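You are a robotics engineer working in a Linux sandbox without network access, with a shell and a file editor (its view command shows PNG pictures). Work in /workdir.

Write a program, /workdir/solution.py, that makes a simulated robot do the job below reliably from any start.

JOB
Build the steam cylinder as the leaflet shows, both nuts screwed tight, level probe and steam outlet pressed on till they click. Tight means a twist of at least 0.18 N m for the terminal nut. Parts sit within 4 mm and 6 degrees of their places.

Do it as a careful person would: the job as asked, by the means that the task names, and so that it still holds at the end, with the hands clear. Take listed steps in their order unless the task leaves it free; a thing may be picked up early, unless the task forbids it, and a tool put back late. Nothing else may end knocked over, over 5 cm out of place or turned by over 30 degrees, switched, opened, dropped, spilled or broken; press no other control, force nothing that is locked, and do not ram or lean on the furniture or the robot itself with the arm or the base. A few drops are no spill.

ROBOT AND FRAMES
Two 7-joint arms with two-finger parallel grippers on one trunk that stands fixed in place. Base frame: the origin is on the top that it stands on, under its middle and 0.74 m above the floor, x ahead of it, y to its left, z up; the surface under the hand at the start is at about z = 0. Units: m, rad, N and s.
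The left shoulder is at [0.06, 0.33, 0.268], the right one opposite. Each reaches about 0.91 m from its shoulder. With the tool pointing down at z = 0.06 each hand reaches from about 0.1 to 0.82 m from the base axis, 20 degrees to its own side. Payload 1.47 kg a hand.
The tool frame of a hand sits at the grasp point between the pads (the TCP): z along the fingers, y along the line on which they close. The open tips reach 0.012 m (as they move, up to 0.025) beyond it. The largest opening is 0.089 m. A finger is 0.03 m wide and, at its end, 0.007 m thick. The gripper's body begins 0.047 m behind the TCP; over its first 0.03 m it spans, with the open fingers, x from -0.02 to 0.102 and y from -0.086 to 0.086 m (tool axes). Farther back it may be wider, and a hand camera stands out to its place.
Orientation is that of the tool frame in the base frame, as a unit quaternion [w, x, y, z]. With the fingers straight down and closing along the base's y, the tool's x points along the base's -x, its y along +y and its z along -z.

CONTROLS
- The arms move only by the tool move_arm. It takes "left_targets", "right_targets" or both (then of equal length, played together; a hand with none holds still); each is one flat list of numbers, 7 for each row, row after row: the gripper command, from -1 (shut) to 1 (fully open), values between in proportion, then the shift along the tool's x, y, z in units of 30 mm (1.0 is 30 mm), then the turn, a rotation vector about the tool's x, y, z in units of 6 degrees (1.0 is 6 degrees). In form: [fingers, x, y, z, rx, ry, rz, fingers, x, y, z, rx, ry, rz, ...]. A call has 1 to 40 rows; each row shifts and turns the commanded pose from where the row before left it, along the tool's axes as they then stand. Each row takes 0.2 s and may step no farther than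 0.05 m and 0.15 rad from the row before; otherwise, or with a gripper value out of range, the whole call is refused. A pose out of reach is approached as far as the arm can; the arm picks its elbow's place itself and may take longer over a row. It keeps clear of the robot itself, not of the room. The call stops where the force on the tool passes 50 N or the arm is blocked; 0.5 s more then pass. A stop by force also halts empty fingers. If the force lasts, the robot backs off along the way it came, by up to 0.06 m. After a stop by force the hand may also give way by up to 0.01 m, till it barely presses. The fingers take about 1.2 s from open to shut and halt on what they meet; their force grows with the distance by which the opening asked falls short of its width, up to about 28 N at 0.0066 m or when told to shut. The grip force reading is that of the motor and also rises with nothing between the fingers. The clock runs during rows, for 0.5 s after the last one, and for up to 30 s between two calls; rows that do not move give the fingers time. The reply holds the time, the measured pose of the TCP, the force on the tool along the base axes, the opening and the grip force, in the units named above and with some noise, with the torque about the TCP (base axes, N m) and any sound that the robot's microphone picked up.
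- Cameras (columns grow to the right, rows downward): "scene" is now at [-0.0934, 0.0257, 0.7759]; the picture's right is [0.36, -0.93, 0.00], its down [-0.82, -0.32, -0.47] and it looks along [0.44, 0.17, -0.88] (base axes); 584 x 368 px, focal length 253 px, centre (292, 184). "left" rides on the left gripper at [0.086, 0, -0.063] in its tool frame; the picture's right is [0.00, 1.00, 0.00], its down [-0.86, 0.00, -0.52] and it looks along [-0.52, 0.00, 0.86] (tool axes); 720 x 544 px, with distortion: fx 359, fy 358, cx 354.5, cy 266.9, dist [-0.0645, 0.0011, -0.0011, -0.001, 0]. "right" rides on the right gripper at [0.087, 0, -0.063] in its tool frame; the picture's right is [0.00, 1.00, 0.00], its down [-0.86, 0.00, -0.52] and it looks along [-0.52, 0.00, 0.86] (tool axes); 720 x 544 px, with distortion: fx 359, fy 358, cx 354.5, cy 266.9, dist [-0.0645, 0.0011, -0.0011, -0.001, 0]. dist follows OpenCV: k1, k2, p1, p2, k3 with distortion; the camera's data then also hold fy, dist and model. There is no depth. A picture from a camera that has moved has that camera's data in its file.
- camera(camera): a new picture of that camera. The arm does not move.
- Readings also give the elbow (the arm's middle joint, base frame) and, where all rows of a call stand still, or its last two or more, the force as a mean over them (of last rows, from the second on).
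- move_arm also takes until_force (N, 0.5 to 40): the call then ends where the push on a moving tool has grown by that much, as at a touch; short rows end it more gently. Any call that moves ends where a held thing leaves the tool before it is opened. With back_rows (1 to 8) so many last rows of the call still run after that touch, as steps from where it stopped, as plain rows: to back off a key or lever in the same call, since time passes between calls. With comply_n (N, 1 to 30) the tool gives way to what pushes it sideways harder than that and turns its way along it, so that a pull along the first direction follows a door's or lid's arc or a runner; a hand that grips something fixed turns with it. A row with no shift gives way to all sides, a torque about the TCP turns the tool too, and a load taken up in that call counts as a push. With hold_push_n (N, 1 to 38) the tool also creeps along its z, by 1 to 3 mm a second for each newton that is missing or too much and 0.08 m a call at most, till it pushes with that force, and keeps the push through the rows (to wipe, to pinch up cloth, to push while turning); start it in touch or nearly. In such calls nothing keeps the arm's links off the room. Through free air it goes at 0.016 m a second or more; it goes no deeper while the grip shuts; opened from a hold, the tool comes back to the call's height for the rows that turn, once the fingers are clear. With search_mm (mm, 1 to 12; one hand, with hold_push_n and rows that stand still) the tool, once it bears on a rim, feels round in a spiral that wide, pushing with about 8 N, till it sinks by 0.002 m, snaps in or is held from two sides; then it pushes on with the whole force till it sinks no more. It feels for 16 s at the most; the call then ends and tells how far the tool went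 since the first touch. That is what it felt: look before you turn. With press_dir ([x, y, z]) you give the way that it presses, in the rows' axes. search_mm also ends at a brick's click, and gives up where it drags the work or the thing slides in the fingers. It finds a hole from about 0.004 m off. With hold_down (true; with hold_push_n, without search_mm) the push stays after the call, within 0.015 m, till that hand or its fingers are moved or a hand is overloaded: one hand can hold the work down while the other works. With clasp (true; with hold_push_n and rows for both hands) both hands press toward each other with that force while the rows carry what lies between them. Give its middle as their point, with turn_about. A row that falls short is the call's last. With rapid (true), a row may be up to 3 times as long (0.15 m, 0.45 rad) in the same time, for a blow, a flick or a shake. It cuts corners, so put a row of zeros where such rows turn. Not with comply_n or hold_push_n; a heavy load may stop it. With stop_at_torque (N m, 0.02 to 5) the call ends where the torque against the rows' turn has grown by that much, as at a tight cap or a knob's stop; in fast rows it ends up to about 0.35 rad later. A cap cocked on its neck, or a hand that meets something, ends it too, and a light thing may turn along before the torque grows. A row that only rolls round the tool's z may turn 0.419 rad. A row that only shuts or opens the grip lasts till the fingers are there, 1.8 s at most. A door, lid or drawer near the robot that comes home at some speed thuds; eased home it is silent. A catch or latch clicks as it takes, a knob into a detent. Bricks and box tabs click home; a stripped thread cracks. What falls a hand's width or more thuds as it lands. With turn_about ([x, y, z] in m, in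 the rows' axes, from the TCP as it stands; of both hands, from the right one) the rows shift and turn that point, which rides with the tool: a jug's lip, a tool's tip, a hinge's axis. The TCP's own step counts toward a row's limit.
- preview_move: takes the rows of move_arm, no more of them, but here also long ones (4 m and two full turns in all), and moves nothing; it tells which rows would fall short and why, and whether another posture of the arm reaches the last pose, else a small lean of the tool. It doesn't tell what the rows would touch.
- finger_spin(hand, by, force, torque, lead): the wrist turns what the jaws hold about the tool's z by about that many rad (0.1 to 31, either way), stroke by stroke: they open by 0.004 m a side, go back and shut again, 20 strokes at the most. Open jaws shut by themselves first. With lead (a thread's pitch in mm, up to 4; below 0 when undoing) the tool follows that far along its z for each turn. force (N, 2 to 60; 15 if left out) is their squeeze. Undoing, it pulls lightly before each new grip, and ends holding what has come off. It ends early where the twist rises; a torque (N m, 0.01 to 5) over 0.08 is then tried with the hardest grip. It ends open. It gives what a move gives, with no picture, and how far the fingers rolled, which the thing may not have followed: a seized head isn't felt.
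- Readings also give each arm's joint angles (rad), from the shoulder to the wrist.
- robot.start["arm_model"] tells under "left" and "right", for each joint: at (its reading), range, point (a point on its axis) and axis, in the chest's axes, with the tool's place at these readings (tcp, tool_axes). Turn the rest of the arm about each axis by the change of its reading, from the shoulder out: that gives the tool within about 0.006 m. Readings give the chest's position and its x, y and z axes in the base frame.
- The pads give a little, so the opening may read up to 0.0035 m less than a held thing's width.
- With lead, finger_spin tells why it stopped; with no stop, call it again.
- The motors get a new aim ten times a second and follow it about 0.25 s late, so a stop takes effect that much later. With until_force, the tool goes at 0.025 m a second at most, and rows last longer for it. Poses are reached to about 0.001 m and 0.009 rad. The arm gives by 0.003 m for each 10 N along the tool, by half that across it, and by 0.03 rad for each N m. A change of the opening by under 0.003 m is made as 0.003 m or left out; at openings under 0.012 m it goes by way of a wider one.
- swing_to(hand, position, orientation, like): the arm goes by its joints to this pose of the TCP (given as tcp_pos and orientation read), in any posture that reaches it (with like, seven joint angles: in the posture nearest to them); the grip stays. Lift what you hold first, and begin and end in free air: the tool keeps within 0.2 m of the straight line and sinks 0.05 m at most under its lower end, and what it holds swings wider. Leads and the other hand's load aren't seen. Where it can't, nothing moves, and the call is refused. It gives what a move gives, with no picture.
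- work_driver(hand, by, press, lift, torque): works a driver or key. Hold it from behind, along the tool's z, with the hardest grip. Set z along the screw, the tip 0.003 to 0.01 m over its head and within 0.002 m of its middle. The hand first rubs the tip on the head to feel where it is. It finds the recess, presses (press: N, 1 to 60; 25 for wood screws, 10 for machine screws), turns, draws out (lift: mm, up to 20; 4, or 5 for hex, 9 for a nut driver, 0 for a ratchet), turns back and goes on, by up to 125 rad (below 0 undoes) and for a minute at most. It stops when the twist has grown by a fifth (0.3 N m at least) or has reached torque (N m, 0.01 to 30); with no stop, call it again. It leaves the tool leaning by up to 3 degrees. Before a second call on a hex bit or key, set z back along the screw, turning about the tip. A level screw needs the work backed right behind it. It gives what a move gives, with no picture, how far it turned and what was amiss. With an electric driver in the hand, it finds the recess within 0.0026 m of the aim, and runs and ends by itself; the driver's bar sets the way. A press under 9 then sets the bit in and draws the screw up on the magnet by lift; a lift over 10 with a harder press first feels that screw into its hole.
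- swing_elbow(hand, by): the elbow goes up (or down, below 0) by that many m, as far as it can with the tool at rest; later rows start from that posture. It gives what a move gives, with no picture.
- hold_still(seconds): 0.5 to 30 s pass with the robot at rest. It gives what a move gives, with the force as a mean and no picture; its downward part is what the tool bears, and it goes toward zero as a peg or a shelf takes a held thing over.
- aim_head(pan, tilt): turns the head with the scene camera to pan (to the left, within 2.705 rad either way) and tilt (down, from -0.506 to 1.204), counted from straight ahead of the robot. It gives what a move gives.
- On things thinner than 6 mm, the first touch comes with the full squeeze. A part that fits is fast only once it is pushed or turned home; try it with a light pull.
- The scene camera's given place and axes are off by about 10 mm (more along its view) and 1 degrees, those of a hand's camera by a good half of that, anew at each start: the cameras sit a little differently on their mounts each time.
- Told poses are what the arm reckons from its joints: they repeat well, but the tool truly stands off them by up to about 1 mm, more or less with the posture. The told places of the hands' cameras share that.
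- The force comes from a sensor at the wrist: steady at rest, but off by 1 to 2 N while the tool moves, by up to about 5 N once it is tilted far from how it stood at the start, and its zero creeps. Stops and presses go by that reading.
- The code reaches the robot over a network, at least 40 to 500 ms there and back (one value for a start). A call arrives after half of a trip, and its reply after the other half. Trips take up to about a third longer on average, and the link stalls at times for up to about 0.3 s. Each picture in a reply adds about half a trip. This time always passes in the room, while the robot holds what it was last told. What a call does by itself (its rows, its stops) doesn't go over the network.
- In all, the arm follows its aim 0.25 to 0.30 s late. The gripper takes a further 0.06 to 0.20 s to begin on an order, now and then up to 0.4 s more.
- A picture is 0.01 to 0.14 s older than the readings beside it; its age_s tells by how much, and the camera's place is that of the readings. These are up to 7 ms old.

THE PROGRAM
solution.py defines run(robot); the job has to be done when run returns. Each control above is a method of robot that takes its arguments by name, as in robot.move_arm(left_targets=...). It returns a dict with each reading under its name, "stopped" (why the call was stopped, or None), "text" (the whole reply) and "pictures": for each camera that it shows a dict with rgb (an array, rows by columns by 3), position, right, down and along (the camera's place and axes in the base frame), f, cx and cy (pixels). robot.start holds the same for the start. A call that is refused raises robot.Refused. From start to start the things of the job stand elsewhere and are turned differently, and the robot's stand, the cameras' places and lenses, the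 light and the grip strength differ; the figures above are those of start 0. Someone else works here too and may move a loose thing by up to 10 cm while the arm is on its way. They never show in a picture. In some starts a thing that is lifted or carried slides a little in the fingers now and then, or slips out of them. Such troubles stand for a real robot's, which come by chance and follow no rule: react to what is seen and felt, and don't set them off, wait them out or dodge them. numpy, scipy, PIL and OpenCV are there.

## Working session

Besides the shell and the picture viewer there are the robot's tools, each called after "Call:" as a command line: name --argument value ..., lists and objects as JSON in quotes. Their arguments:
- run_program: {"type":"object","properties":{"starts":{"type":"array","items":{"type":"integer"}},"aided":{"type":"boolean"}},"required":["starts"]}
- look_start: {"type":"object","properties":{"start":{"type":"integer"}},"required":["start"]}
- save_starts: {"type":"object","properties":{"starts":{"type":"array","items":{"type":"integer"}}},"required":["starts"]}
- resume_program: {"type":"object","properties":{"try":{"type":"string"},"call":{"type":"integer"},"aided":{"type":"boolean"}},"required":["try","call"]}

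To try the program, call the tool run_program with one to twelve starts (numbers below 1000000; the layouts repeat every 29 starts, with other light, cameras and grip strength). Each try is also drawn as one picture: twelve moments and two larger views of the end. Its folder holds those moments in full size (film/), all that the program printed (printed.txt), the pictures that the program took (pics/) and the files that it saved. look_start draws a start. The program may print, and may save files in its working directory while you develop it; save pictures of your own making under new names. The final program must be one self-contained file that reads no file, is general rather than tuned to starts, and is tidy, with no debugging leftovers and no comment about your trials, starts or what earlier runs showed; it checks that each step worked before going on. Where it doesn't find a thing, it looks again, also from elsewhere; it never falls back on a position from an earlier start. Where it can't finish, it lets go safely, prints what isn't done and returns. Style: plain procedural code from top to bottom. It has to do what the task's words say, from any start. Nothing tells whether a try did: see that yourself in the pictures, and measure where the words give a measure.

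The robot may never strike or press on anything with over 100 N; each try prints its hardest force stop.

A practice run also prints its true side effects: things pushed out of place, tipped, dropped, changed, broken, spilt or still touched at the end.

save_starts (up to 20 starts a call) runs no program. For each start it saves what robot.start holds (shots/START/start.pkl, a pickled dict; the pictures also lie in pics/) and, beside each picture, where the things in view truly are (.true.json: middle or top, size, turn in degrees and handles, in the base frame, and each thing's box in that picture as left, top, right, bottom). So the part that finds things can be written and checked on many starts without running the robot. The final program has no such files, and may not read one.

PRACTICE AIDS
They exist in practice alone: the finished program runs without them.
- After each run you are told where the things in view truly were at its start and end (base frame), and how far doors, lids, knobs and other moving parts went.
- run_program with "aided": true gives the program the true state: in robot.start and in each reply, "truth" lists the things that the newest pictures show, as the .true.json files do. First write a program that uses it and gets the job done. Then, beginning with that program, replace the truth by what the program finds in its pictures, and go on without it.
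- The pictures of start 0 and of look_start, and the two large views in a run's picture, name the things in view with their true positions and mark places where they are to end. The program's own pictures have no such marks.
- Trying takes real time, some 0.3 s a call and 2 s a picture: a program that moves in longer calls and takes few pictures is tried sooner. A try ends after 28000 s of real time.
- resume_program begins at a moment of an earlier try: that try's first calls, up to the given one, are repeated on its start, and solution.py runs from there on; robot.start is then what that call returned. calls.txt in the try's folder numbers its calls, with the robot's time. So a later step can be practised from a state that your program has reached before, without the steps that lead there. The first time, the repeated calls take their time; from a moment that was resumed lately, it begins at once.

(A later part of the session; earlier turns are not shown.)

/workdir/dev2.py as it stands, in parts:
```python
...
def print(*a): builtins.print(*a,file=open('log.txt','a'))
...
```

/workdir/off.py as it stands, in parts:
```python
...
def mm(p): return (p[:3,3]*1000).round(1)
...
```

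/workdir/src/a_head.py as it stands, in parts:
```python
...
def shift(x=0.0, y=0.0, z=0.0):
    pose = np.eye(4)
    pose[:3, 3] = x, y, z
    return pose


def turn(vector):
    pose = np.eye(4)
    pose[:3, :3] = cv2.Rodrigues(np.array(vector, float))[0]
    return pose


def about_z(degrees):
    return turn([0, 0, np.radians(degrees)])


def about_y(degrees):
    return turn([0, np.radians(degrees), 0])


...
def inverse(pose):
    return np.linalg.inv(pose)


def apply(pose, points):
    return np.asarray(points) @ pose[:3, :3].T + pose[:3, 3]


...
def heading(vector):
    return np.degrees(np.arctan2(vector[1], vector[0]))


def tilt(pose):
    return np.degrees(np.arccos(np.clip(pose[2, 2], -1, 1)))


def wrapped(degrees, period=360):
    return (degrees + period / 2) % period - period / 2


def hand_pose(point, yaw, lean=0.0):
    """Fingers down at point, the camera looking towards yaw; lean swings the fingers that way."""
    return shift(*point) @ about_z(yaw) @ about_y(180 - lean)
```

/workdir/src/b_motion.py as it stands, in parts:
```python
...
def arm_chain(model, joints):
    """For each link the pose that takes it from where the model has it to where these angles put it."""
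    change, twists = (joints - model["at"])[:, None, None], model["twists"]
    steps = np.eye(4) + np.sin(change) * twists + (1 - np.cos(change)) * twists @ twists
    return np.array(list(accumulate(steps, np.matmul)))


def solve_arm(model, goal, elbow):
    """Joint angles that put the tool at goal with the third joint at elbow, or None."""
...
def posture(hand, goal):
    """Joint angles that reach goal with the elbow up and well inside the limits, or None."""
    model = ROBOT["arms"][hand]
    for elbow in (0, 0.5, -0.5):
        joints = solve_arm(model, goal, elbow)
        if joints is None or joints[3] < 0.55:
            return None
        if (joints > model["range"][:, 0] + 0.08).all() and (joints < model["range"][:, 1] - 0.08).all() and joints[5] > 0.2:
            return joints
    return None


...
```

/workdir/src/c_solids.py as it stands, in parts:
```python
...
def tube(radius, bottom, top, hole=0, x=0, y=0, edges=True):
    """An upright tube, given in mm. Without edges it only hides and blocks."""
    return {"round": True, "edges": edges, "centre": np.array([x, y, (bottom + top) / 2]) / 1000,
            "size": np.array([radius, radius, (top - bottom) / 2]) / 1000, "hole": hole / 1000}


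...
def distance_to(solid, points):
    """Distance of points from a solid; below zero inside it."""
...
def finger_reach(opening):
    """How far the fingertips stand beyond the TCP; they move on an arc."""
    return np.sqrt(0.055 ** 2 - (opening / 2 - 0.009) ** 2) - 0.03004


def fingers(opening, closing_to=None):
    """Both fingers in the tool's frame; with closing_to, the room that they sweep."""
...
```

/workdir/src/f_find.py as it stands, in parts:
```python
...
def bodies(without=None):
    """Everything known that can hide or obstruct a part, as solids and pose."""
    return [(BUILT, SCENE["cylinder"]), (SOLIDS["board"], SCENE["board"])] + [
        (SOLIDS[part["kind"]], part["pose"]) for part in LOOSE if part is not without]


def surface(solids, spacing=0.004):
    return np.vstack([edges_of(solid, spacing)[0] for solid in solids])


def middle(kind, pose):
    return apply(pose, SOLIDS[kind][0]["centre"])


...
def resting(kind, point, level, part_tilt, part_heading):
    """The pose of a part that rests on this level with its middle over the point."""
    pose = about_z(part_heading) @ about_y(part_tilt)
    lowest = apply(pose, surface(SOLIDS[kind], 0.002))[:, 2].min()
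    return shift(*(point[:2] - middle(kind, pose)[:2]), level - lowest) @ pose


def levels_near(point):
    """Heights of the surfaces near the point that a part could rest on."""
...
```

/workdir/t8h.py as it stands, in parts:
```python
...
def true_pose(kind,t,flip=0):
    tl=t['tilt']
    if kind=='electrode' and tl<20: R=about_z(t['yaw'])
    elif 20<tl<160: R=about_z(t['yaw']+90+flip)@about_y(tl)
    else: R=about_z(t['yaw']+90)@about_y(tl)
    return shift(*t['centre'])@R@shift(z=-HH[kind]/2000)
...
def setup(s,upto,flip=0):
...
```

View /workdir/v/a.png

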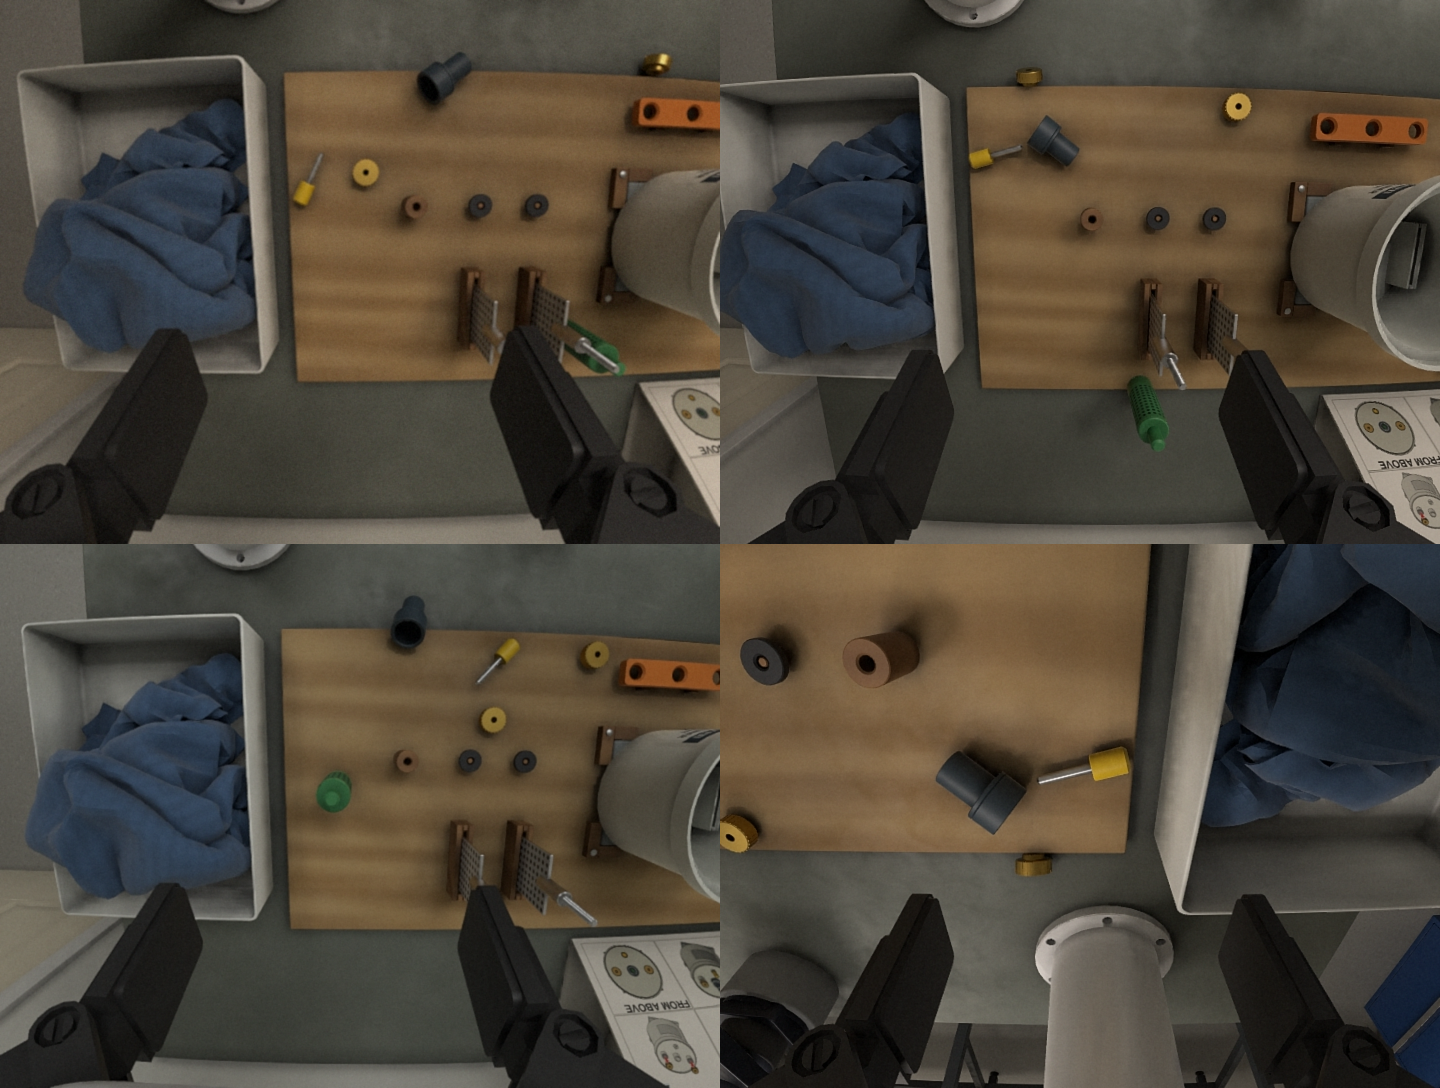

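```bash
cd /workdir && cat > src/g_plan.py <<'EOF'


# ---------------------------------------------------------------- planning grasps

def site(z, width, depth, rank=0, y=0, turned=(0, 0, 0)):
    """A place for the pads, in mm: they close along its y and the tips pass it by up to depth. Rank 0 is best."""
    return {"frame": shift(0, y / 1000, z / 1000) @ turn(np.radians(turned)), "width": width / 1000,
            "depth": depth / 1000, "rank": rank}


ENDWAYS = (90, 0, 0)
SITES = {
    "strainer": [site(99, 12.8, 10), site(70, 30.2, 12, 2)],
    "electrode": [site(145, 5.7, 20), site(145, 5.7, 20, 0.5, turned=(0, 0, 90))],
    "bar": [site(5, 26, 3.5, turned=(0, 0, 90))] + [site(8, 26, 5, 1, y, (0, 0, 90)) for y in (-47, 47)],
    "gasket": [site(2.5, 8.4, 2, 0, y) for y in (71.4, -71.4)],
    "lid": [site(16, 24, 8, turned=(0, 0, angle)) for angle in range(0, 360, 15)],
    "washer": [site(2.4, 24, 4.5)],
    "nut": [site(9, 25.6, 5), site(6, 25.6, 5, 1), site(12.5, 25.6, 5, 1), site(7, 14, 7, 3, turned=ENDWAYS)],
    "probe": [site(46, 16, 8), site(18, 4.8, 6, 3), site(28, 55.8, 6, 4, turned=ENDWAYS)],
    "outlet": [site(36, 22.8, 9), site(10, 33.6, 9, 1), site(23, 45.8, 9, 3, turned=ENDWAYS)],
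}
SYMMETRY = {"bar": 180, "electrode": 180, "lid": 360}  # the other parts are round
LEANS = (0, -15, -30, 15, 25, -45, -57, -68)

# The tilts in which a part is laid down to be gripped anew, the one nearest to its seat first; and where.
STAGES = {"strainer": (0, 90), "electrode": (94,), "nut": (0, 90, 180), "probe": (90,), "outlet": (101, 0, 180)}
SPOTS = [(0.09, -0.36), (0.04, -0.36), (0.05, 0.14), (-0.1, -0.22), (0.05, 0.22), (-0.1, -0.11), (0.12, -0.11)]

# Round the board: table, leaflet, wall, what stands beyond its two ends, and the room under the shell's rim.
SURROUNDINGS = [box(-600, 600, -900, 900, -50, 0), box(190, 400, -50, 900, 0, 270), box(385, 500, -900, 900, 0, 900),
                box(-170, 170, -900, -440, 0, 78), box(-170, 170, -900, -475, 0, 150), box(-200, 200, 440, 900, 0, 60),
                tube(81, 12, 133, hole=74)]
TRUNK = [tube(55, 0, 800), tube(65, 0, 340, x=60, y=330), tube(65, 0, 340, x=60, y=-330)]
GROUND_GAP = 0.0012
TRAVEL_LEVELS = (0.26, 0.23, 0.205)


def shape(solids, pose=np.eye(4)):
    """Solids prepared for clearance checks."""
    return {"solids": solids, "points": apply(pose, surface(solids, 0.005)), "back": inverse(pose),
            "centres": np.array([solid["centre"] for solid in solids]), "sizes": np.array([solid["size"] for solid in solids])}


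@lru_cache(maxsize=None)
def hand_shape(opening, closing_to=None):
    return shape(fingers(opening, closing_to) + HAND_BODY)


@lru_cache(maxsize=None)
def part_shape(kind):
    return shape(SOLIDS[kind])


def room_without(part):
    """The obstacles while this part is handled."""
    return [shape(*body) for body in bodies(part) + [(SURROUNDINGS, SCENE["board"]), (TRUNK, np.eye(4))]]


def keeps_off(points, body, margin):
    """Whether all the points stay margin away from the body."""
    local = apply(body["back"], points)
    near = (body["centres"] + body["sizes"] + margin > local.min(axis=0)) & (body["centres"] - body["sizes"] - margin < local.max(axis=0))
    return all(distance_to(body["solids"][k], local).min() >= margin for k in np.flatnonzero(near.all(axis=1)))


def is_clear(body, pose, room, margin):
    """Whether the body stays margin away from what is beside it and GROUND_GAP above what is under it."""
    pose = shift(z=max(margin - GROUND_GAP, 0)) @ pose
    points, back = apply(pose, body["points"]), inverse(pose)
    return (all(keeps_off(points, other, margin) for other in room)
            and all(keeps_off(apply(back, other["points"]), body, margin) for other in room))


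def lean_of(tool):
    return np.degrees(np.arctan2(-tool[2, 0], -tool[2, 2]))


def strain(hand, tool):
    """How awkward a pose is: the arm folded or stretched, the wrist rolled far, the hand leaning."""
    outward = tool[:2, 3] - ROBOT["arms"][hand]["point"][0][:2]
    roll = wrapped(heading(tool[:3, 1]) + 90 - heading(outward))
    return 4 * abs(np.linalg.norm(outward) - 0.38) + abs(roll) / 360 + abs(lean_of(tool)) / 12


def raised(tool, points, level):
    """The tool's pose, lifted until none of the points that ride with it is below level."""
    return shift(z=max(0, level - apply(tool, points)[:, 2].min())) @ tool


def in_reach(hand, tool, points, room):
    """Whether the arm can come down to this pose with its forearm clear of the room."""
    model, joints = ROBOT["arms"][hand], posture(hand, tool)
    if joints is None or posture(hand, raised(tool, points, TRAVEL_LEVELS[-1])) is None:
        return False
    links = arm_chain(model, joints)
    forearm = np.linspace(apply(links[5], model["point"][5]), apply(links[3], model["point"][3]), 10)[:8]
    return all(keeps_off(forearm, other, 0.06) for other in room)


def turned_copies(kind, pose):
    """The poses in which the part looks just the same."""
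    if kind not in SYMMETRY:
        pose = shift(*pose[:3, 3]) @ about_z(heading(pose[:3, 2]) if 3 < tilt(pose) < 177 else 0) @ about_y(tilt(pose))
    return [pose @ about_z(angle) for angle in range(0, 360, SYMMETRY.get(kind, 15))]


def pad_points(place, lean, headroom):
    """Where on the pad the site may lie so that the pad's lower corner stays off the ground: across and depth."""
    sine, cosine = np.sin(np.radians(lean)), np.cos(np.radians(lean))
    options = [(across, min(place["depth"], (headroom - GROUND_GAP - 0.0003 - 0.015 * abs(sine) + across * sine) / cosine))
               for across in np.array([0, 4, -4, 8, -8, 11, -11]) / 1000]
    options = [(across, depth) for across, depth in options if depth >= (min(place["depth"], 0.005) if lean else 0)]
    return options[:1] + [option for option in options[1:] if abs(option[0]) == 0.008]


def grasps(kind, pose):
    """All ways to take the part, best first. Each has the tool's pose and the grip: the part in the tool's frame."""
    found = []
    levels = levels_near(middle(kind, pose))[:2]
    for place, copy in product(SITES[kind], turned_copies(kind, pose)):
        frame = copy @ place["frame"]
        if abs(frame[2, 1]) > 0.1:
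            continue
        facing = shift(*frame[:3, 3]) @ about_z(heading(frame[:3, 1]) - 90)
        pitch = inverse(facing) @ frame
        closed_on = about_y(np.degrees(np.arctan2(pitch[0, 2], pitch[2, 2]))) @ inverse(place["frame"])
        for lean in LEANS:
            for across, depth in {pad for level in levels for pad in pad_points(place, lean, frame[2, 3] - level)}:
                pad = shift(across, 0, finger_reach(place["width"]) - depth)
                hold = pad @ about_y(lean - 180)
                tool = facing @ inverse(hold)
                cost = place["rank"] + 150 * (place["depth"] - depth) + 150 * abs(across)
                found += [{"kind": kind, "hand": hand, "tool": tool, "grip": hold @ closed_on, "width": place["width"],
                           "pad": pad, "cost": cost + strain(hand, tool)} for hand in HANDS]
    return sorted(found, key=lambda grasp: grasp["cost"])


def load_points(grasp):
    """Points of the hand and of the part that it holds, in the tool's frame."""
    return np.vstack([hand_shape(grasp["width"])["points"], apply(grasp["grip"], part_shape(grasp["kind"])["points"])])


def opening_for(grasp, margin):
    return grasp["width"] + 3 * margin + 0.002


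def can_take(grasp, room, margin):
    return (is_clear(hand_shape(opening_for(grasp, margin), grasp["width"]), grasp["tool"], room, margin)
            and is_clear(hand_shape(grasp["width"] + 0.002), inverse(grasp["grip"]), [part_shape(grasp["kind"])], 0.0002)
            and in_reach(grasp["hand"], grasp["tool"], load_points(grasp), room))


def placements(grasp, goal, room):
    """Poses of the tool that bring the part to the goal and leave the hand room to open, best first."""
    opened = hand_shape(grasp["width"] + 0.007, grasp["width"])
    tools = [copy @ inverse(grasp["grip"]) for copy in turned_copies(grasp["kind"], goal["pose"])]
    tools = [tool for tool in tools if abs(tool[2, 1]) < 0.1 and goal["leans"][0] <= lean_of(tool) <= goal["leans"][1]]
    for margin, low in product((0.004, 0.0005), sorted(tools, key=lambda tool: strain(grasp["hand"], tool))):
        tool = raised(low, opened["points"], BOARD_TOP + GROUND_GAP + 0.0003)
        if (tool[2, 3] - low[2, 3] < 0.009 and is_clear(opened, tool, room, margin)
                and in_reach(grasp["hand"], tool, load_points(grasp), room)):
            yield tool


def transfers(kind, pose, goals, room, margin):
    """Each grasp that can bring the part from this pose to one of the goals, with that goal."""
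    reached = {}
    for grasp in grasps(kind, pose):
        key = (grasp["hand"], (grasp["grip"].round(4) + 0).tobytes())
        if reached.get(key, True) and can_take(grasp, room, margin):
            if key not in reached:
                reached[key] = next((goal for goal in goals if next(placements(grasp, goal, room), None) is not None), None)
            if reached[key]:
                yield dict(grasp, opening=opening_for(grasp, margin)), reached[key]


def free_spots(kind, part_tilt, room):
    """Goals on the board where the part can be laid down in this tilt."""
    headings = (0, 90) if kind == "bar" else (0,) if part_tilt % 180 == 0 else (45, 75)
    for spot, angle in product(SPOTS, headings):
        pose = resting(kind, apply(SCENE["board"], [*spot, 0]), BOARD_TOP, part_tilt, angle)
        if is_clear(part_shape(kind), shift(z=0.002) @ pose, room, 0.012):
            yield {"pose": pose, "leans": (-46, 36)}


def plans(part, seat):
    """Grasps with their goals: the seat if that can be done at once, else a spot from which to go on."""
    kind, room = part["kind"], room_without(part)
    tilts, stages = STAGES.get(kind, (0,)), [[seat]]
    for margin, number in product((0.004, 0.001), range(len(tilts) + 1)):
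        if number == len(stages):
            onward = sum(stages, [])
            stages.append(list(islice((spot for spot in free_spots(kind, tilts[number - 1], room)
                                       if any(transfers(kind, spot["pose"], onward, room, 0.006))), 4)))
        yield from transfers(kind, part["pose"], stages[number], room, margin)
EOF
python3 - <<'EOF'
for p in ('t8.py','t8h.py'):
    s=open(p).read().replace("    elif 20<tl<160:","    elif kind=='nut' and 20<tl<160: R=about_z(180 if tl<80 else flip)@about_y(tl)\n    elif 20<tl<160:"); open(p,'w').write(s)
EOF
(timeout 400 python3 t8.py 0 4 11 12 1 28 7 > a.txt & timeout 400 python3 t8.py 3 17 27 16 19 25 10 5 15 > b.txt; wait); cat a.txt b.txt | sed 's/el:[^|]*| //g; s/wa:[^|]*| //g; s/ga:[^|]*| //; s/li:[^|]*| //; s/ba:R-90.-30[^|]*| //'
```

```text
0 0 43s st:R-150/0>-120/0 | nu:R-105/0>-120/0 | nu:R-120/0>-120/0 | pr:L131/0>45/0@89,-360 R45/-57>-60/33(25s) | ou:L-146/0>45/0@89,-360 R45/-68>-180/33(15s)
0 180 43s pr:L131/0>-135/0@89,-360 R45/-57>-60/33(26s) | ou:L34/0>45/0@89,-360 R45/-68>-180/33(16s)
4 0 113s st:R-150/0>-120/0 | ba:L-90/-30>90/-30@89,-360 R-90/0>-90/0 | nu:R-105/0>-120/0 | nu:NONE(77s) | pr:R176/0>45/0@89,-360 R45/-57>165/33(17s) | ou:L152/0>45/0@89,-360 L45/-68>165/33(15s)
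4 180 37s pr:R176/0>-135/0w4@89,-360 R45/-57>165/33(21s) | ou:L-28/0>45/0@89,-360 L45/-68>165/33(15s)
11 0 112s st:R-165/0>-120/0 | nu:L-180/0>45/-29@39,-360 R45/-57>-180/33@89,-360 R-180/0>-120/0(74s) | nu:L105/0>135/0 | pr:L105/-15>45/-15@39,-360 R45/-57>-120/33(22s) | ou:L-127/0>75/0@49,219 L75/-68>120/33(13s)
3 0 42s st:R-180/0>-120/0 | nu:L120/0>165/0 | nu:L105/0>150/0 | pr:NONE(23s) | ou:R-16/0>45/0@89,-360 R45/-68>-180/33(16s)
3 180 42s pr:NONE(24s) | ou:R164/0>45/0@89,-360 R45/-68>-180/33(16s)
17 0 34s st:R-150/0>-120/0 | nu:L105/15>0/15@89,-360 R-180/0>-120/0 | nu:L120/0>135/0 | pr:L179/0>-45/15w55@89,-360 R45/-57>-120/33(14s) | ou:L-153/0>75/0@49,219 L75/-68>120/33(15s)
17 180 28s pr:L-1/0>-45/15w55@89,-360 R45/-57>-120/33(12s) | ou:L27/0>75/0@49,219 L75/-68>120/33(15s)
27 0 33s st:L150/0>150/0 | nu:L105/0>165/0 | nu:R-150/0>-120/0 | pr:L173/15>-45/15w55@89,-360 R45/-57>-60/33(29s) | ou:R77/-68>-180/33
27 180 43s pr:L-7/-15>-45/0w55@89,-360 R45/-57>-60/33(27s) | ou:R-103/0>45/0@89,-360 R45/-68>-180/33(14s)
16 0 42s st:R-165/0>-120/0 | nu:L105/15>30/15@89,-360 R-165/0>-120/0 | nu:R-150/0>-120/0 | pr:L145/0>-105/-14w4@49,219 L75/-57>135/33(23s) | ou:R171/0>45/0@89,-360 R45/-68>-165/33(14s)
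16 180 38s pr:L-35/0>-105/-14w4@49,219 L75/-57>135/33(24s) | ou:R171/0>-135/0w33@89,-360 R45/-68>-165/33(13s)
19 0 85s st:R-165/0>-120/0 | nu:R-105/0>-120/0 | nu:R-180/0>45/-30@89,-360 R45/-68>-165/22@89,-360 R-165/0>-120/0(67s) | pr:R148/-57>-60/33 | ou:R-130/0>-135/0@89,-360 R45/-68>-180/33(13s)
```

```bash
cd /workdir && python3 - <<'EOF'
p='/workdir/src/g_plan.py'; s=open(p).read()
s=s.replace('''        if reached.get(key, True) and can_take(grasp, room, margin):
            if key not in reached:
                reached[key] = next((goal for goal in goals if next(placements(grasp, goal, room), None) is not None), None)
            if reached[key]:
                yield dict(grasp, opening=opening_for(grasp, margin)), reached[key]
''','''        if key not in reached:
            reached[key] = next((goal for goal in goals if next(placements(grasp, goal, room), None) is not None), None)
        if reached[key] and can_take(grasp, room, margin):
            yield dict(grasp, opening=opening_for(grasp, margin)), reached[key]
''')
s=s.replace('-45, -57, -68','-45, -68')
s=s.replace('''    return options[:1] + [option for option in options[1:] if abs(option[0]) == 0.008]''','''    options = options[:1] + [option for option in options[1:] if abs(option[0]) == 0.008]
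    return options + [(across, depth / 2) for across, depth in options if not lean]''')
s=s.replace('''    tools = [copy @ inverse(grasp["grip"]) for copy in turned_copies(grasp["kind"], goal["pose"])]
    tools = [tool for tool in tools if''','''    tools = [tool for tool in turned_copies(grasp["kind"], goal["pose"]) @ inverse(grasp["grip"])
             if''')
s=s.replace('''    return [pose @ about_z(angle) for angle in range(0, 360, SYMMETRY.get(kind, 15))]''','''    return pose @ TURNS[::SYMMETRY.get(kind, 15) // 15]''')
s=s.replace('''LEANS =''','''TURNS = np.array([about_z(angle) for angle in range(0, 360, 15)])
LEANS =''',1)
open(p,'w').write(s)
EOF
cat > t9.py <<'EOF'
exec(open('t8h.py').read())
import cProfile,pstats
part,seat=setup(4,9)
pr=cProfile.Profile(); pr.enable(); t0=time.time(); pl=next(plans(part,seat),None); pr.disable(); print(pl is not None,time.time()-t0)
pstats.Stats(pr).sort_stats('cumtime').print_stats(16)
room=room_without(part)
up=list(islice((s for s in free_spots('nut',0,room) if any(transfers('nut',s['pose'],[seat],room,.006))),4)); print([mm(s['pose']) for s in up])
rim=list(islice((s for s in free_spots('nut',90,room) if any(transfers('nut',s['pose'],up,room,.006))),4)); print([mm(s['pose']) for s in rim])
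dn=list(islice((s for s in free_spots('nut',180,room) if any(transfers('nut',s['pose'],rim,room,.006))),2)); print([mm(s['pose']) for s in dn])
EOF
python3 t9.py | cut -c1-150 | grep -v '^$'
```

```text
False 7.075030565261841
         7830579 function calls (7758964 primitive calls) in 7.075 seconds
   Ordered by: cumulative time
   List reduced from 164 to 16 due to restriction <16>
   ncalls  tottime  percall  cumtime  percall filename:lineno(function)
  67071/1    0.023    0.000    7.075    7.075 {built-in method builtins.next}
        1    0.000    0.000    7.075    7.075 /workdir/src/g_plan.py:188(plans)
       40    0.086    0.002    6.922    0.173 /workdir/src/g_plan.py:168(transfers)
       10    0.000    0.000    6.610    0.661 /workdir/src/g_plan.py:195(<genexpr>)
       25    0.001    0.000    6.482    0.259 {built-in method builtins.any}
    11308    0.016    0.000    5.267    0.000 /workdir/src/g_plan.py:174(<genexpr>)
    55910    0.642    0.000    5.233    0.000 /workdir/src/g_plan.py:156(placements)
    55869    0.317    0.000    1.848    0.000 /workdir/src/g_plan.py:102(turned_copies)
      508    0.002    0.000    1.419    0.003 /workdir/src/g_plan.py:68(is_clear)
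7963/4434    0.004    0.000    1.413    0.000 {built-in method builtins.all}
     3529    0.030    0.000    1.380    0.000 /workdir/src/g_plan.py:61(keeps_off)
       33    0.150    0.005    1.320    0.040 /workdir/src/g_plan.py:119(grasps)
    25095    1.003    0.000    1.003    0.000 {method 'reduce' of 'numpy.ufunc' objects}
     1017    0.004    0.000    0.956    0.001 /workdir/src/g_plan.py:73(<genexpr>)
     7167    0.007    0.000    0.876    0.000 /workdir/src/g_plan.py:65(<genexpr>)
     3968    0.191    0.000    0.867    0.000 /workdir/src/c_solids.py:16(distance_to)
[array([ 445., -130.,   12.]), array([ 395., -130.,   12.]), array([405., 370.,  12.]), array([255.,  10.,  12.])]
[array([ 438.6, -136.4,   24.8]), array([402.7, 361.3,  24.8]), array([402.7, 441.3,  24.8])]
[]
```

```bash
cd /workdir && python3 - <<'EOF'
p='/workdir/src/g_plan.py'; s=open(p).read()
i=s.index('def placements')
s=s[:i]+'''def goal_at(kind, pose, lowest_lean, highest_lean):
    return {"pose": pose, "copies": turned_copies(kind, pose), "leans": (lowest_lean, highest_lean)}


def placements(grasp, goal, room):
    """Poses of the tool that bring the part to the goal and leave the hand room to open, best first."""
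    opened = hand_shape(grasp["width"] + 0.007, grasp["width"])
    tools = goal["copies"] @ inverse(grasp["grip"])
    tools = tools[(abs(tools[:, 2, 1]) < 0.1) & (lean_of(tools) > goal["leans"][0]) & (lean_of(tools) < goal["leans"][1])]
    for margin, low in product((ROOMY, 0.0005), sorted(tools, key=lambda tool: strain(grasp["hand"], tool))):
        tool = raised(low, opened["points"], BOARD_TOP + GROUND_GAP + 0.0003)
        if (tool[2, 3] - low[2, 3] < 0.009 and is_clear(opened, tool, room, margin)
                and in_reach(grasp["hand"], tool, load_points(grasp), room)):
            yield tool


def transfers(kind, pose, goals, room, margins):
    """Each grasp that can bring the part from this pose to one of the goals, with that goal."""
    reached = {}
    for margin, grasp in product(margins, grasps(kind, pose)):
        key = (grasp["hand"], (grasp["grip"].round(4) + 0).tobytes())
        if key not in reached:
            reached[key] = next((goal for goal in goals if next(placements(grasp, goal, room), None) is not None), None)
        if reached[key] and (margin >= ROOMY or lean_of(grasp["tool"]) > -40) and can_take(grasp, room, margin):
            yield dict(grasp, opening=opening_for(grasp, margin)), reached[key]


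def free_spots(kind, part_tilt, room):
    """Goals on the board where the part can be laid down in this tilt."""
    headings = (0, 90) if kind == "bar" else (0,) if part_tilt % 180 == 0 else (45, 75, 100)
    for spot, angle in product(SPOTS, headings):
        pose = resting(kind, apply(SCENE["board"], [*spot, 0]), BOARD_TOP, part_tilt, angle)
        if is_clear(part_shape(kind), shift(z=0.002) @ pose, room, 0.012):
            yield goal_at(kind, pose, -46, 36)


def plans(part, seat):
    """Grasps with their goals: the seat if that can be done at once, else a spot from which to go on."""
    kind, room = part["kind"], room_without(part)
    yield from transfers(kind, part["pose"], [seat], room, (ROOMY, TIGHT))
    known = [seat]
    for part_tilt in STAGES.get(kind, (0,)):
        onward = list(known)
        spots = (spot for spot in free_spots(kind, part_tilt, room) if any(transfers(kind, spot["pose"], onward, room, (0.006,))))
        while some := list(islice(spots, 3)):
            yield from transfers(kind, part["pose"], some, room, (ROOMY, TIGHT))
            known += some
'''
s=s.replace('np.arctan2(-tool[2, 0], -tool[2, 2])','np.arctan2(-tool[..., 2, 0], -tool[..., 2, 2])')
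s=s.replace('GROUND_GAP = 0.0012','ROOMY, TIGHT, GROUND_GAP = 0.004, 0.001, 0.0012')
s=s.replace('''SPOTS = [(0.09, -0.36), (0.04, -0.36), (0.05, 0.14), (-0.1, -0.22), (0.05, 0.22), (-0.1, -0.11), (0.12, -0.11)]''','''SPOTS = [(0.09, -0.36), (0.04, -0.36), (0.12, -0.33), (-0.125, -0.27), (-0.125, -0.2), (0.05, 0.14), (0.05, 0.22),
         (-0.125, -0.12), (0.12, -0.11), (0.05, 0.29), (-0.06, 0.28)]''')
open(p,'w').write(s)
import re
for p in ('t8.py','t8h.py'):
    s=open(p).read()
    s=re.sub(r"\{'pose':SCENE\['cylinder'\]@shift\(z=LET_GO.get\(kind,0\)\)@local,.*?\}","goal_at(kind,SCENE['cylinder']@shift(z=LET_GO.get(kind,0))@local,*((-36,36) if kind in('probe','outlet','electrode') else (-8,8)))",s); open(p,'w').write(s)
EOF
python3 --version; (timeout 400 python3 t8.py 0 4 11 12 1 28 7 > a.txt & timeout 400 python3 t8.py 3 17 27 16 19 25 10 5 15 > b.txt; wait); cat a.txt b.txt | sed 's/el:[^|]*| //g; s/wa:[^|]*| //g; s/ga:[^|]*| //; s/li:[^|]*| //; s/ba:R-90.-30[^|]*| //;s/st:[RL][-0-9]*.0>[-0-9]*.0 | //; s/nu:[RL][-0-9]*.0>[-0-9]*.0 | //g'
```

```text
Python 3.13.15
0 0 9s pr:L131/0>45/0@89,-360 R45/-68>-90/22 | ou:L-146/0>45/0@89,-360 R45/-68>-180/33(4s)
0 180 7s pr:L131/0>-135/0@89,-360 R45/-68>-90/22 | ou:L34/0>45/0@89,-360 R45/-68>-180/33(4s)
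4 0 23s ba:L-90/-30>90/-30@89,-360 R-90/0>-90/0 | nu:R-165/0>-150/0@89,-360 R-180/-68>100/22@-125,-200 R100/-68>-150/22@89,-360 R-150/0>-120/0(12s) | pr:R176/0>45/0@89,-360 L45/-68>165/22 | ou:L152/0>45/0@89,-360 L45/-68>165/33(5s)
4 180 8s pr:R176/0>-135/0w4@89,-360 L45/-68>165/22 | ou:L-28/0>45/0@89,-360 L45/-68>165/33(5s)
11 0 38s nu:L-180/0>75/-29@49,140 L75/-68>-120/22@89,-360 R-180/0>-120/0(28s) | pr:L105/-15>100/-15@-125,-200 R100/-68>-120/22 | ou:L-127/0>100/0@-125,-200 R100/-68>-120/33
11 180 100s nu:L-180/0>75/-29@49,140 L75/-68>-120/22@89,-360 R-180/0>-120/0(29s) | pr:NONE(66s) | ou:L53/0>100/0@-125,-200 R100/-68>-120/33
12 0 29s nu:L165/0>120/0@89,-360 L45/-68>100/22@49,220 L100/-68>-165/22@89,-360 R-165/0>-120/0(19s) | pr:R-89/15>-135/15@89,-360 R45/-68>-90/22 | ou:L179/0>45/0@89,-360 R45/-68>-180/33(4s)
12 180 12s pr:L91/25>-135/25w4@89,-360 R45/-68>-90/22(7s) | ou:R-1/0>45/0@89,-360 R45/-68>-180/33(4s)
1 0 24s nu:R-180/0>-135/0@89,-360 R45/-68>-165/22@89,-360 R-165/0>-120/0(9s) | pr:R64/-30>-45/0w55@89,-360 R45/-68>-120/22(8s) | ou:L-53/0>45/0@89,-360 R45/-68>-165/33(4s)
1 180 27s nu:R-180/0>45/0@89,-360 R45/-68>-165/22@89,-360 R-165/0>-120/0(8s) | pr:L!-116/0>-45/0w55@89,-360 R45/-68>-120/22(14s) | ou:L127/0>45/0@89,-360 R45/-68>-165/33(4s)
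28 0 22s nu:L!-180/0>-135/0@89,-360 R45/-68>-165/22@89,-360 R-165/0>-120/0(15s) | pr:R116/-68>-90/22 | ou:L94/0>45/0@89,-360 R45/-68>-180/33(4s)
28 180 15s nu:L-180/0>45/0@89,-360 R45/-68>-165/22@89,-360 R-165/0>-120/0(7s) | pr:L116/0>-135/0@89,-360 R45/-68>-90/22 | ou:L-86/0>45/0@89,-360 R45/-68>-180/33(4s)
7 0 17s st:NONE(8s) | pr:R-151/0>-135/0@89,-360 R45/-68>-90/22 | ou:L9/0>45/0@89,-360 R45/-68>-180/33(4s)
7 180 14s st:NONE(6s) | pr:R-151/0>45/0w4@89,-360 R45/-68>-90/22 | ou:R-171/0>45/0@89,-360 R45/-68>-180/33(4s)
3 0 17s pr:L!109/0>-135/0w4@89,-360 R45/-68>-90/22(10s) | ou:R-16/0>45/0@89,-360 R45/-68>-180/33(4s)
3 180 15s pr:L!109/0>45/0@89,-360 R45/-68>-90/22(10s) | ou:R164/0>45/0@89,-360 R45/-68>-180/33(4s)
17 0 12s nu:L!60/0>150/0 | pr:L179/0>-45/15w55@89,-360 R45/-68>-120/22(4s) | ou:L-153/0>100/0@-125,-200 R100/-68>-120/33
17 180 7s pr:L-1/0>-45/15w55@89,-360 R45/-68>-120/22 | ou:L27/0>100/0@-125,-200 R100/-68>-120/33
27 0 11s pr:L173/15>-45/15w55@89,-360 R45/-68>-90/22(8s) | ou:R77/-68>-180/33
27 180 7s pr:L83/0>45/0w4@89,-360 R45/-68>-90/22 | ou:R-103/0>45/0@89,-360 R45/-68>-180/33(4s)
16 0 12s nu:L105/15>30/15@89,-360 R-165/0>-120/0 | pr:L145/0>-80/-14w4@-125,-200 R100/-68>-120/22 | ou:R171/0>45/0@89,-360 R45/-68>-165/33(4s)
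16 180 8s pr:L145/0>100/14w4@-125,-270 R100/-68>-120/22 | ou:R171/0>-135/0w33@89,-360 R45/-68>-165/33(4s)
19 0 36s nu:R-180/0>45/-30@89,-360 R45/-68>-165/22@89,-360 R-165/0>-120/0(26s) | pr:R148/0>45/0@89,-360 R45/-68>-90/22 | ou:R-130/0>-135/0@89,-360 R45/-68>-180/33(4s)
19 180 32s nu:R-180/0>45/-30@89,-360 R45/-68>-165/22@89,-360 R-165/0>-120/0(25s) | pr:R148/0>-135/0w4@89,-360 R45/-68>-90/22 | ou:R-130/0>45/0w33@89,-360 R45/-68>-180/33(4s)
25 0 10s nu:R-180/-45>-165/24@89,-360 R-165/0>-120/0 | pr:L90/0>45/0@89,-360 R45/-68>-90/22 | ou:R-34/0>45/0@89,-360 R45/-68>-180/33(4s)
25 180 8s nu:R-180/-45>-165/24@89,-360 R-165/0>-120/0 | pr:L90/0>-135/0@89,-360 R45/-68>-90/22 | ou:L146/0>45/0@89,-360 R45/-68>-180/33(4s)
10 0 29s nu:L105/15>0/15@89,-360 R-180/0>-135/0(19s) | pr:R88/-68>-120/22 | ou:R93/-15>-135/-15w33@89,-360 R45/-68>-120/33(5s)
10 180 2s pr:L-92/0>100/0@-125,-270 R100/-68>-120/22 | ou:R93/-68>-120/33
5 0 9s pr:R-125/0>-135/0@89,-360 R45/-68>-120/22 | ou:L153/0>45/-25@89,-360 R45/-68>-165/33(4s)
5 180 2s pr:L55/0>-135/0@89,-360 R45/-68>-120/22 | ou:L-27/-45>150/31
15 0 9s pr:L137/0>45/0@89,-360 R45/-68>-120/22 | ou:L165/0>-80/-26w33@-125,-200 R100/-68>-165/33(4s)
15 180 6s pr:L137/0>-135/0@89,-360 R45/-68>-120/22 | ou:L165/0>100/26w33@-125,-270 R100/-68>-165/33
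```

```bash
cd /workdir && python3 - <<'EOF'
p='/workdir/src/g_plan.py'; s=open(p).read()
s=s.replace('''[box(-600, 600, -900, 900, -50, 0), box(190, 400, -50, 900, 0, 270), box(385, 500, -900, 900, 0, 900),
''','''[box(-600, 600, -900, 900, -50, 0), box(385, 500, -900, 900, 0, 900), box(185, 400, -40, 900, 0, 60),
                box(215, 400, -40, 900, 0, 130), box(250, 400, -40, 900, 0, 270),
''')
open(p,'w').write(s)
EOF
cat > t9.py <<'EOF'
exec(open('t8h.py').read())
part,seat=setup(11,10,180); room=room_without(part); print(mm(part['pose']),heading(part['pose'][:3,2]))
def gaps(body,pose,room):
    out=[]
    for bi,o in enumerate(room):
        for si,so in enumerate(o['solids']):
            d=distance_to(so,apply(o['back']@pose,body['points'])); out.append((round(float(d.min())*1000,1),bi,si,(body['points'][d.argmin()]*1000).round().tolist()))
    return min(out,key=lambda o:o[0])
def why(kind,pose,room,n=12,f=lambda g:True):
    for g in [g for g in grasps(kind,pose) if f(g)][:n]:
        print(g['hand'],round(heading(g['tool'][:3,1])-90),round(lean_of(g['tool'])),'w',g['width'],mm(g['pad']),'ik',posture(g['hand'],g['tool']) is not None,in_reach(g['hand'],g['tool'],load_points(g),room),gaps(hand_shape(g['width']+.005,g['width']),g['tool'],room),can_take(g,room,.001))
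why('probe',part['pose'],room,10,lambda g:g['width']==.016 and g['pad'][2,3]<.019 and abs(g['pad'][0,3])<.005)
part,seat=setup(7,0,0); room=room_without(part); print(mm(part['pose']),heading(part['pose'][:3,2]))
why('strainer',part['pose'],room,4)
up=list(islice((s for s in free_spots('strainer',0,room) if any(transfers('strainer',s['pose'],[seat],room,(.006,)))),4)); print([mm(s['pose']) for s in up])
for sp in islice(free_spots('strainer',90,room),3):
    print(mm(sp['pose'])); why('strainer',sp['pose'],room,2,lambda g:g['hand']=='right' and lean_of(g['tool'])<-60 and g['grip'][2,2]<0)
EOF
python3 t9.py
```

```text
[ 246.8 -281.    20. ] -75.00000000000003
right -255 0 w 0.016 [ 0.  0. 17.] ik False False (-35.0, 3, 6, [104.0, 16.0, -76.0]) False
right -75 0 w 0.016 [ 0.  0. 17.] ik False False (0.0, 1, 0, [15.0, -13.0, 25.0]) False
right -255 0 w 0.016 [ 0.   0.  18.5] ik False False (-35.0, 3, 6, [104.0, 16.0, -76.0]) False
left -255 0 w 0.016 [ 0.  0. 17.] ik True True (-35.0, 3, 6, [104.0, 16.0, -76.0]) False
right -75 0 w 0.016 [ 0.   0.  18.5] ik False False (1.5, 1, 0, [15.0, -13.0, 25.0]) False
left -255 0 w 0.016 [ 0.   0.  18.5] ik True True (-35.0, 3, 6, [104.0, 16.0, -76.0]) False
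left -75 0 w 0.016 [ 0.  0. 17.] ik True False (0.0, 1, 0, [15.0, -13.0, 25.0]) False
left -75 0 w 0.016 [ 0.   0.  18.5] ik True False (1.5, 1, 0, [15.0, -13.0, 25.0]) False
right -255 15 w 0.016 [ 0.  0. 17.] ik True False (-57.2, 3, 6, [104.0, 16.0, -85.0]) False
right -255 -15 w 0.016 [ 0.  0. 17.] ik False False (-13.4, 3, 6, [104.0, 16.0, -55.0]) False
[527.   74.1  15. ] 1.0
left -179 0 w 0.0128 [ 0.   0.  14.9] ik True False (5.0, 13, 0, [15.0, -11.0, 25.0]) False
right -179 0 w 0.0128 [ 0.   0.  14.9] ik True False (5.0, 13, 0, [15.0, -11.0, 25.0]) False
left 1 0 w 0.0128 [ 0.   0.  14.9] ik True False (5.0, 13, 0, [15.0, -11.0, 25.0]) False
right 1 0 w 0.0128 [ 0.   0.  14.9] ik True False (5.0, 13, 0, [15.0, -11.0, 25.0]) False
[array([ 445., -180.,   12.]), array([ 395., -180.,   12.]), array([ 475., -150.,   12.]), array([230., -90.,  12.])]
[ 414.8 -210.2   27.1]
right 45 -68 w 0.0128 [-4.   0.  15.8] ik False False (1.5, 1, 0, [-15.0, -11.0, 25.0]) False
right 45 -68 w 0.0128 [-8.   0.  14.9] ik False False (4.9, 1, 0, [-15.0, -11.0, 25.0]) False
[ 433.9 -221.3   27.1]
right 75 -68 w 0.0128 [-4.   0.  15.8] ik True True (-8.0, 1, 3, [-25.0, 53.0, -47.0]) False
right 75 -68 w 0.0128 [-8.   0.  14.9] ik True True (-8.6, 1, 3, [-25.0, 53.0, -52.0]) False
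[ 452.4 -222.1   27.1]
right -260 -68 w 0.0128 [-4.   0.  15.8] ik True False (-9.3, 1, 2, [-54.0, -16.0, -117.0]) False
right -260 -68 w 0.0128 [-8.   0.  14.9] ik True False (-9.4, 1, 2, [-54.0, -13.0, -120.0]) False
```

```bash
cd /workdir && python3 - <<'EOF'
p='/workdir/src/g_plan.py'; s=open(p).read()
s=s.replace('goal_at(kind, pose, -46, 36)','goal_at(kind, pose, -46, 46)').replace('other, 0.06)','other, 0.052)')
open(p,'w').write(s)
p='/workdir/src/b_motion.py'; s=open(p).read()
s=s.replace('''    for elbow in (0, 0.5, -0.5):
        joints = solve_arm(model, goal, elbow)
        if joints is None or joints[3] < 0.55:
            return None
''','''    outwards = 1 if hand == "right" else -1
    for elbow in outwards * np.array([0, -0.5, 0.5, -1, 1, -1.4, 1.4]):
        joints = solve_arm(model, goal, elbow)
        if joints is None or 0 < joints[3] < 0.55:
            return None
''')
open(p,'w').write(s)
EOF
cat > t9.py <<'EOF'
exec(open('t8h.py').read())
m=ROBOT['arms']['right']
for p,yaw,lean in (((.258,-.325,.04),-75,0),((.177,-.273,.04),180,0),((.217,-.294,.04),90,0),((.15,-.16,.04),180,0)):
    for e in (0,-.5,.5,-1,1,-1.4,1.4):
        q=solve_arm(m,hand_pose(p,yaw,lean),e)
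        print(p,yaw,e,None if q is None else (np.degrees(q).round().astype(int).tolist(),apply(arm_chain(m,q)[3],m['point'][3]).round(2).tolist()))
EOF
python3 t9.py
```

```text
(0.258, -0.325, 0.04) -75 0 ([1, -34, 0, -177, 0, 31, -104], [-0.06, -0.33, 0.54])
(0.258, -0.325, 0.04) -75 -0.5 ([17, -36, -29, -178, -30, 34, -86], [-0.06, -0.39, 0.53])
(0.258, -0.325, 0.04) -75 0.5 ([-14, -36, 29, -178, 30, 34, -121], [-0.06, -0.27, 0.53])
(0.258, -0.325, 0.04) -75 -1 ([37, -46, -57, 179, -57, 47, -69], [-0.07, -0.48, 0.49])
(0.258, -0.325, 0.04) -75 1 ([-34, -46, 57, 179, 57, 47, -138], [-0.07, -0.19, 0.49])
(0.258, -0.325, 0.04) -75 -1.4 ([53, -81, -80, 176, -80, 82, -56], [-0.07, -0.59, 0.32])
(0.258, -0.325, 0.04) -75 1.4 ([-50, -81, 80, 176, 80, 82, -151], [-0.08, -0.08, 0.32])
(0.177, -0.273, 0.04) 180 0 ([26, -96, 0, -161, 0, 77, 26], [-0.21, -0.46, 0.29])
(0.177, -0.273, 0.04) 180 -0.5 ([24, -94, -29, -161, -29, 78, 33], [-0.2, -0.48, 0.29])
(0.177, -0.273, 0.04) 180 0.5 ([28, -94, 29, -161, 29, 78, 19], [-0.21, -0.45, 0.29])
(0.177, -0.273, 0.04) 180 -1 ([29, -93, -57, -163, -58, 84, 43], [-0.18, -0.51, 0.28])
(0.177, -0.273, 0.04) 180 1 ([24, -93, 57, -163, 58, 84, 9], [-0.23, -0.41, 0.28])
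(0.177, -0.273, 0.04) 180 -1.4 ([-6, -120, -80, -153, -67, 112, 23], [-0.2, -0.36, 0.13])
(0.177, -0.273, 0.04) 180 1.4 ([58, -120, 80, -153, 67, 112, 29], [-0.12, -0.52, 0.13])
(0.217, -0.294, 0.04) 90 0 ([13, -54, 0, -169, 0, 43, 103], [-0.14, -0.38, 0.48])
(0.217, -0.294, 0.04) 90 -0.5 ([22, -55, -29, -170, -33, 47, 119], [-0.13, -0.43, 0.47])
(0.217, -0.294, 0.04) 90 0.5 ([4, -55, 29, -170, 33, 47, 87], [-0.16, -0.32, 0.47])
(0.217, -0.294, 0.04) 90 -1 ([37, -64, -57, -173, -60, 61, 134], [-0.11, -0.52, 0.42])
(0.217, -0.294, 0.04) 90 1 ([-11, -64, 57, -173, 60, 61, 72], [-0.18, -0.24, 0.42])
(0.217, -0.294, 0.04) 90 -1.4 ([49, -92, -80, -175, -80, 91, 144], [-0.09, -0.59, 0.27])
(0.217, -0.294, 0.04) 90 1.4 ([-23, -92, 80, -175, 80, 91, 62], [-0.19, -0.17, 0.27])
(0.15, -0.16, 0.04) 180 0 ([62, -37, 0, -176, 0, 32, 62], [-0.0, -0.45, 0.53])
(0.15, -0.16, 0.04) 180 -0.5 ([77, -38, -29, -177, -31, 36, 80], [0.05, -0.48, 0.53])
(0.15, -0.16, 0.04) 180 0.5 ([47, -38, 29, -177, 31, 36, 45], [-0.06, -0.42, 0.53])
(0.15, -0.16, 0.04) 180 -1 ([96, -48, -57, -180, -57, 48, 97], [0.13, -0.52, 0.48])
(0.15, -0.16, 0.04) 180 1 ([28, -48, 57, -180, 57, 48, 28], [-0.14, -0.39, 0.48])
(0.15, -0.16, 0.04) 180 -1.4 ([112, -83, -80, 177, -80, 83, 109], [0.22, -0.58, 0.31])
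(0.15, -0.16, 0.04) 180 1.4 ([12, -83, 80, 177, 80, 83, 15], [-0.23, -0.34, 0.31])
```

```bash
cd /workdir && python3 - <<'EOF'
p='/workdir/src/b_motion.py'; s=open(p).read()
s=s.replace('''    outwards = 1 if hand == "right" else -1
    for elbow in outwards * np.array([0, -0.5, 0.5, -1, 1, -1.4, 1.4]):
        joints = solve_arm(model, goal, elbow)
        if joints is None or 0 < joints[3] < 0.55:
''','''    for elbow in (0, 0.5, -0.5):
        joints = solve_arm(model, goal, elbow)
        if joints is None or joints[3] < 0.55:
''')
open(p,'w').write(s)
p='/workdir/src/g_plan.py'; s=open(p).read()
i=s.index('def grasps'); j=s.index('def load_points')
s=s[:i]+'''def grasps(kind, pose):
    """All ways to take the part, best first. Each has the tool's pose and the grip: the part in the tool's frame."""
    found, tried = [], set()
    levels = levels_near(middle(kind, pose))[:2]
    for place, copy in product(SITES[kind], turned_copies(kind, pose)):
        frame = copy @ place["frame"]
        pitch = np.degrees(np.arctan2(-frame[2, 0], frame[2, 2]))
        facing = frame @ about_y(-pitch)
        if abs(frame[2, 1]) > MOST_SLOPE or fingerprint(facing) in tried:
            continue
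        tried.add(fingerprint(facing))
        height = frame[2, 3] - abs(frame[2, 1]) * (place["width"] / 2 + 0.012)
        for lean in LEANS:
            for across, depth in {pad for level in levels for pad in pad_points(place, lean, height - level)}:
                pad = shift(across, 0, finger_reach(place["width"]) - depth)
                hold = pad @ about_y(lean - 180)
                tool, grip = facing @ inverse(hold), hold @ about_y(pitch) @ inverse(place["frame"])
                cost = place["rank"] + 150 * (place["depth"] - depth) + 150 * abs(across)
                found += [{"kind": kind, "hand": hand, "tool": tool, "grip": grip, "width": place["width"], "pad": pad,
                           "cost": cost + strain(hand, tool)} for hand in HANDS]
    return sorted(found, key=lambda grasp: grasp["cost"])


'''+s[j:]
s=s.replace('def pad_points','''def fingerprint(pose):
    return (pose.round(4) + 0).tobytes()


def pad_points''')
s=s.replace('(grasp["grip"].round(4) + 0).tobytes()','fingerprint(grasp["grip"])')
s=s.replace('abs(tools[:, 2, 1]) < 0.1','abs(tools[:, 2, 1]) < MOST_SLOPE')
s=s.replace('+ abs(lean_of(tool)) / 12','+ abs(lean_of(tool)) / 12 + 8 * abs(tool[2, 1])')
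s=s.replace('-45, -68)\n','-45, -68)\nMOST_SLOPE = 0.28  # of the line on which the fingers close\n')
s=s.replace('''heading(pose[:3, 2]) if 3 < tilt(pose) < 177 else 0) @ about_y(tilt(pose))''','''heading(pose[:3, 2])) @ about_y(tilt(pose))''')
open(p,'w').write(s)
EOF
(timeout 400 python3 t8.py 7 11 1 > a.txt & timeout 400 python3 t8.py 3 17 10 14 > b.txt; wait); cat a.txt b.txt | sed 's/el:[^|]*| //g; s/wa:[^|]*| //g; s/ga:[^|]*| //; s/li:[^|]*| //; s/ba:R-90.-30[^|]*| //;s/st:[RL][-0-9]*.0>[-0-9]*.0 | //; s/nu:[RL][-0-9]*.0>[-0-9]*.0 | //g'
```

```text
7 0 39s st:L1/0>45/0@89,-360 R45/-45>-165/45w30@89,-360 R-165/0>-120/0(24s) | pr:R-151/0>-135/0@89,-360 R45/-68>-90/22 | ou:L9/0>45/0@89,-360 R45/-68>-180/33(7s)
7 180 29s st:L-179/0>45/0w30@89,-360 R45/-45>-165/45w30@89,-360 R-165/0>-120/0(18s) | pr:R-151/0>45/0w4@89,-360 R45/-68>-90/22 | ou:R-171/0>45/0@89,-360 R45/-68>-180/33(7s)
11 0 47s nu:L-180/0>45/-29@89,-360 R45/-68>-180/22@89,-360 R-180/0>-120/0(35s) | pr:R105/0>45/0@89,-360 R45/-68>-120/22 | ou:L-127/0>48/0@89,-360 R45/-68>-120/33(4s)
11 180 42s nu:L-180/0>45/-29@89,-360 R45/-68>-180/22@89,-360 R-180/0>-120/0(33s) | pr:R-75/0>45/0@89,-360 R45/-68>-120/22 | ou:L53/0>48/0@89,-360 R45/-68>-120/33(4s)
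1 0 20s nu:R-180/0>-135/0@89,-360 R45/-68>-165/22@89,-360 R-165/0>-120/0(8s) | pr:R154/0>45/0@89,-360 R45/-68>-120/22 | ou:L-53/0>45/0@89,-360 R45/-68>-165/33(6s)
1 180 17s nu:R-180/0>45/0@89,-360 R45/-68>-165/22@89,-360 R-165/0>-120/0(7s) | pr:R154/0>-135/0@89,-360 R45/-68>-120/22 | ou:L127/0>45/0@89,-360 R45/-68>-165/33(6s)
3 0 17s pr:L!109/0>-135/0w4@89,-360 R45/-68>-90/22(5s) | ou:R-16/0>45/0@89,-360 R45/-68>-180/33(8s)
3 180 13s pr:L!109/0>45/0@89,-360 R45/-68>-90/22(5s) | ou:R164/0>45/0@89,-360 R45/-68>-180/33(8s)
17 0 14s nu:L!60/0>150/0 | pr:L179/0>-45/15w55@89,-360 R45/-68>-120/22 | ou:L-153/0>48/0@89,-360 R45/-68>-120/33(5s)
17 180 9s pr:L-1/0>-45/15w55@89,-360 R45/-68>-120/22 | ou:L27/0>48/0@89,-360 R45/-68>-120/33(5s)
10 0 34s nu:L105/15>0/15@89,-360 R-180/0>-135/0(22s) | pr:R88/-68>-120/22 | ou:R-87/15>97/15w33@-125,-270 R100/-68>-120/33(6s)
10 180 2s pr:L-92/0>45/0@89,-360 R45/-68>-120/22 | ou:R93/-68>-120/33
14 0 11s pr:L175/0>-135/0@89,-360 R45/-68>-120/22 | ou:L156/0>-132/0w33@89,-360 R45/-68>-120/33(5s)
14 180 7s pr:L175/0>45/0@89,-360 R45/-68>-120/22 | ou:L156/0>48/0@89,-360 R45/-68>-120/33(4s)
```

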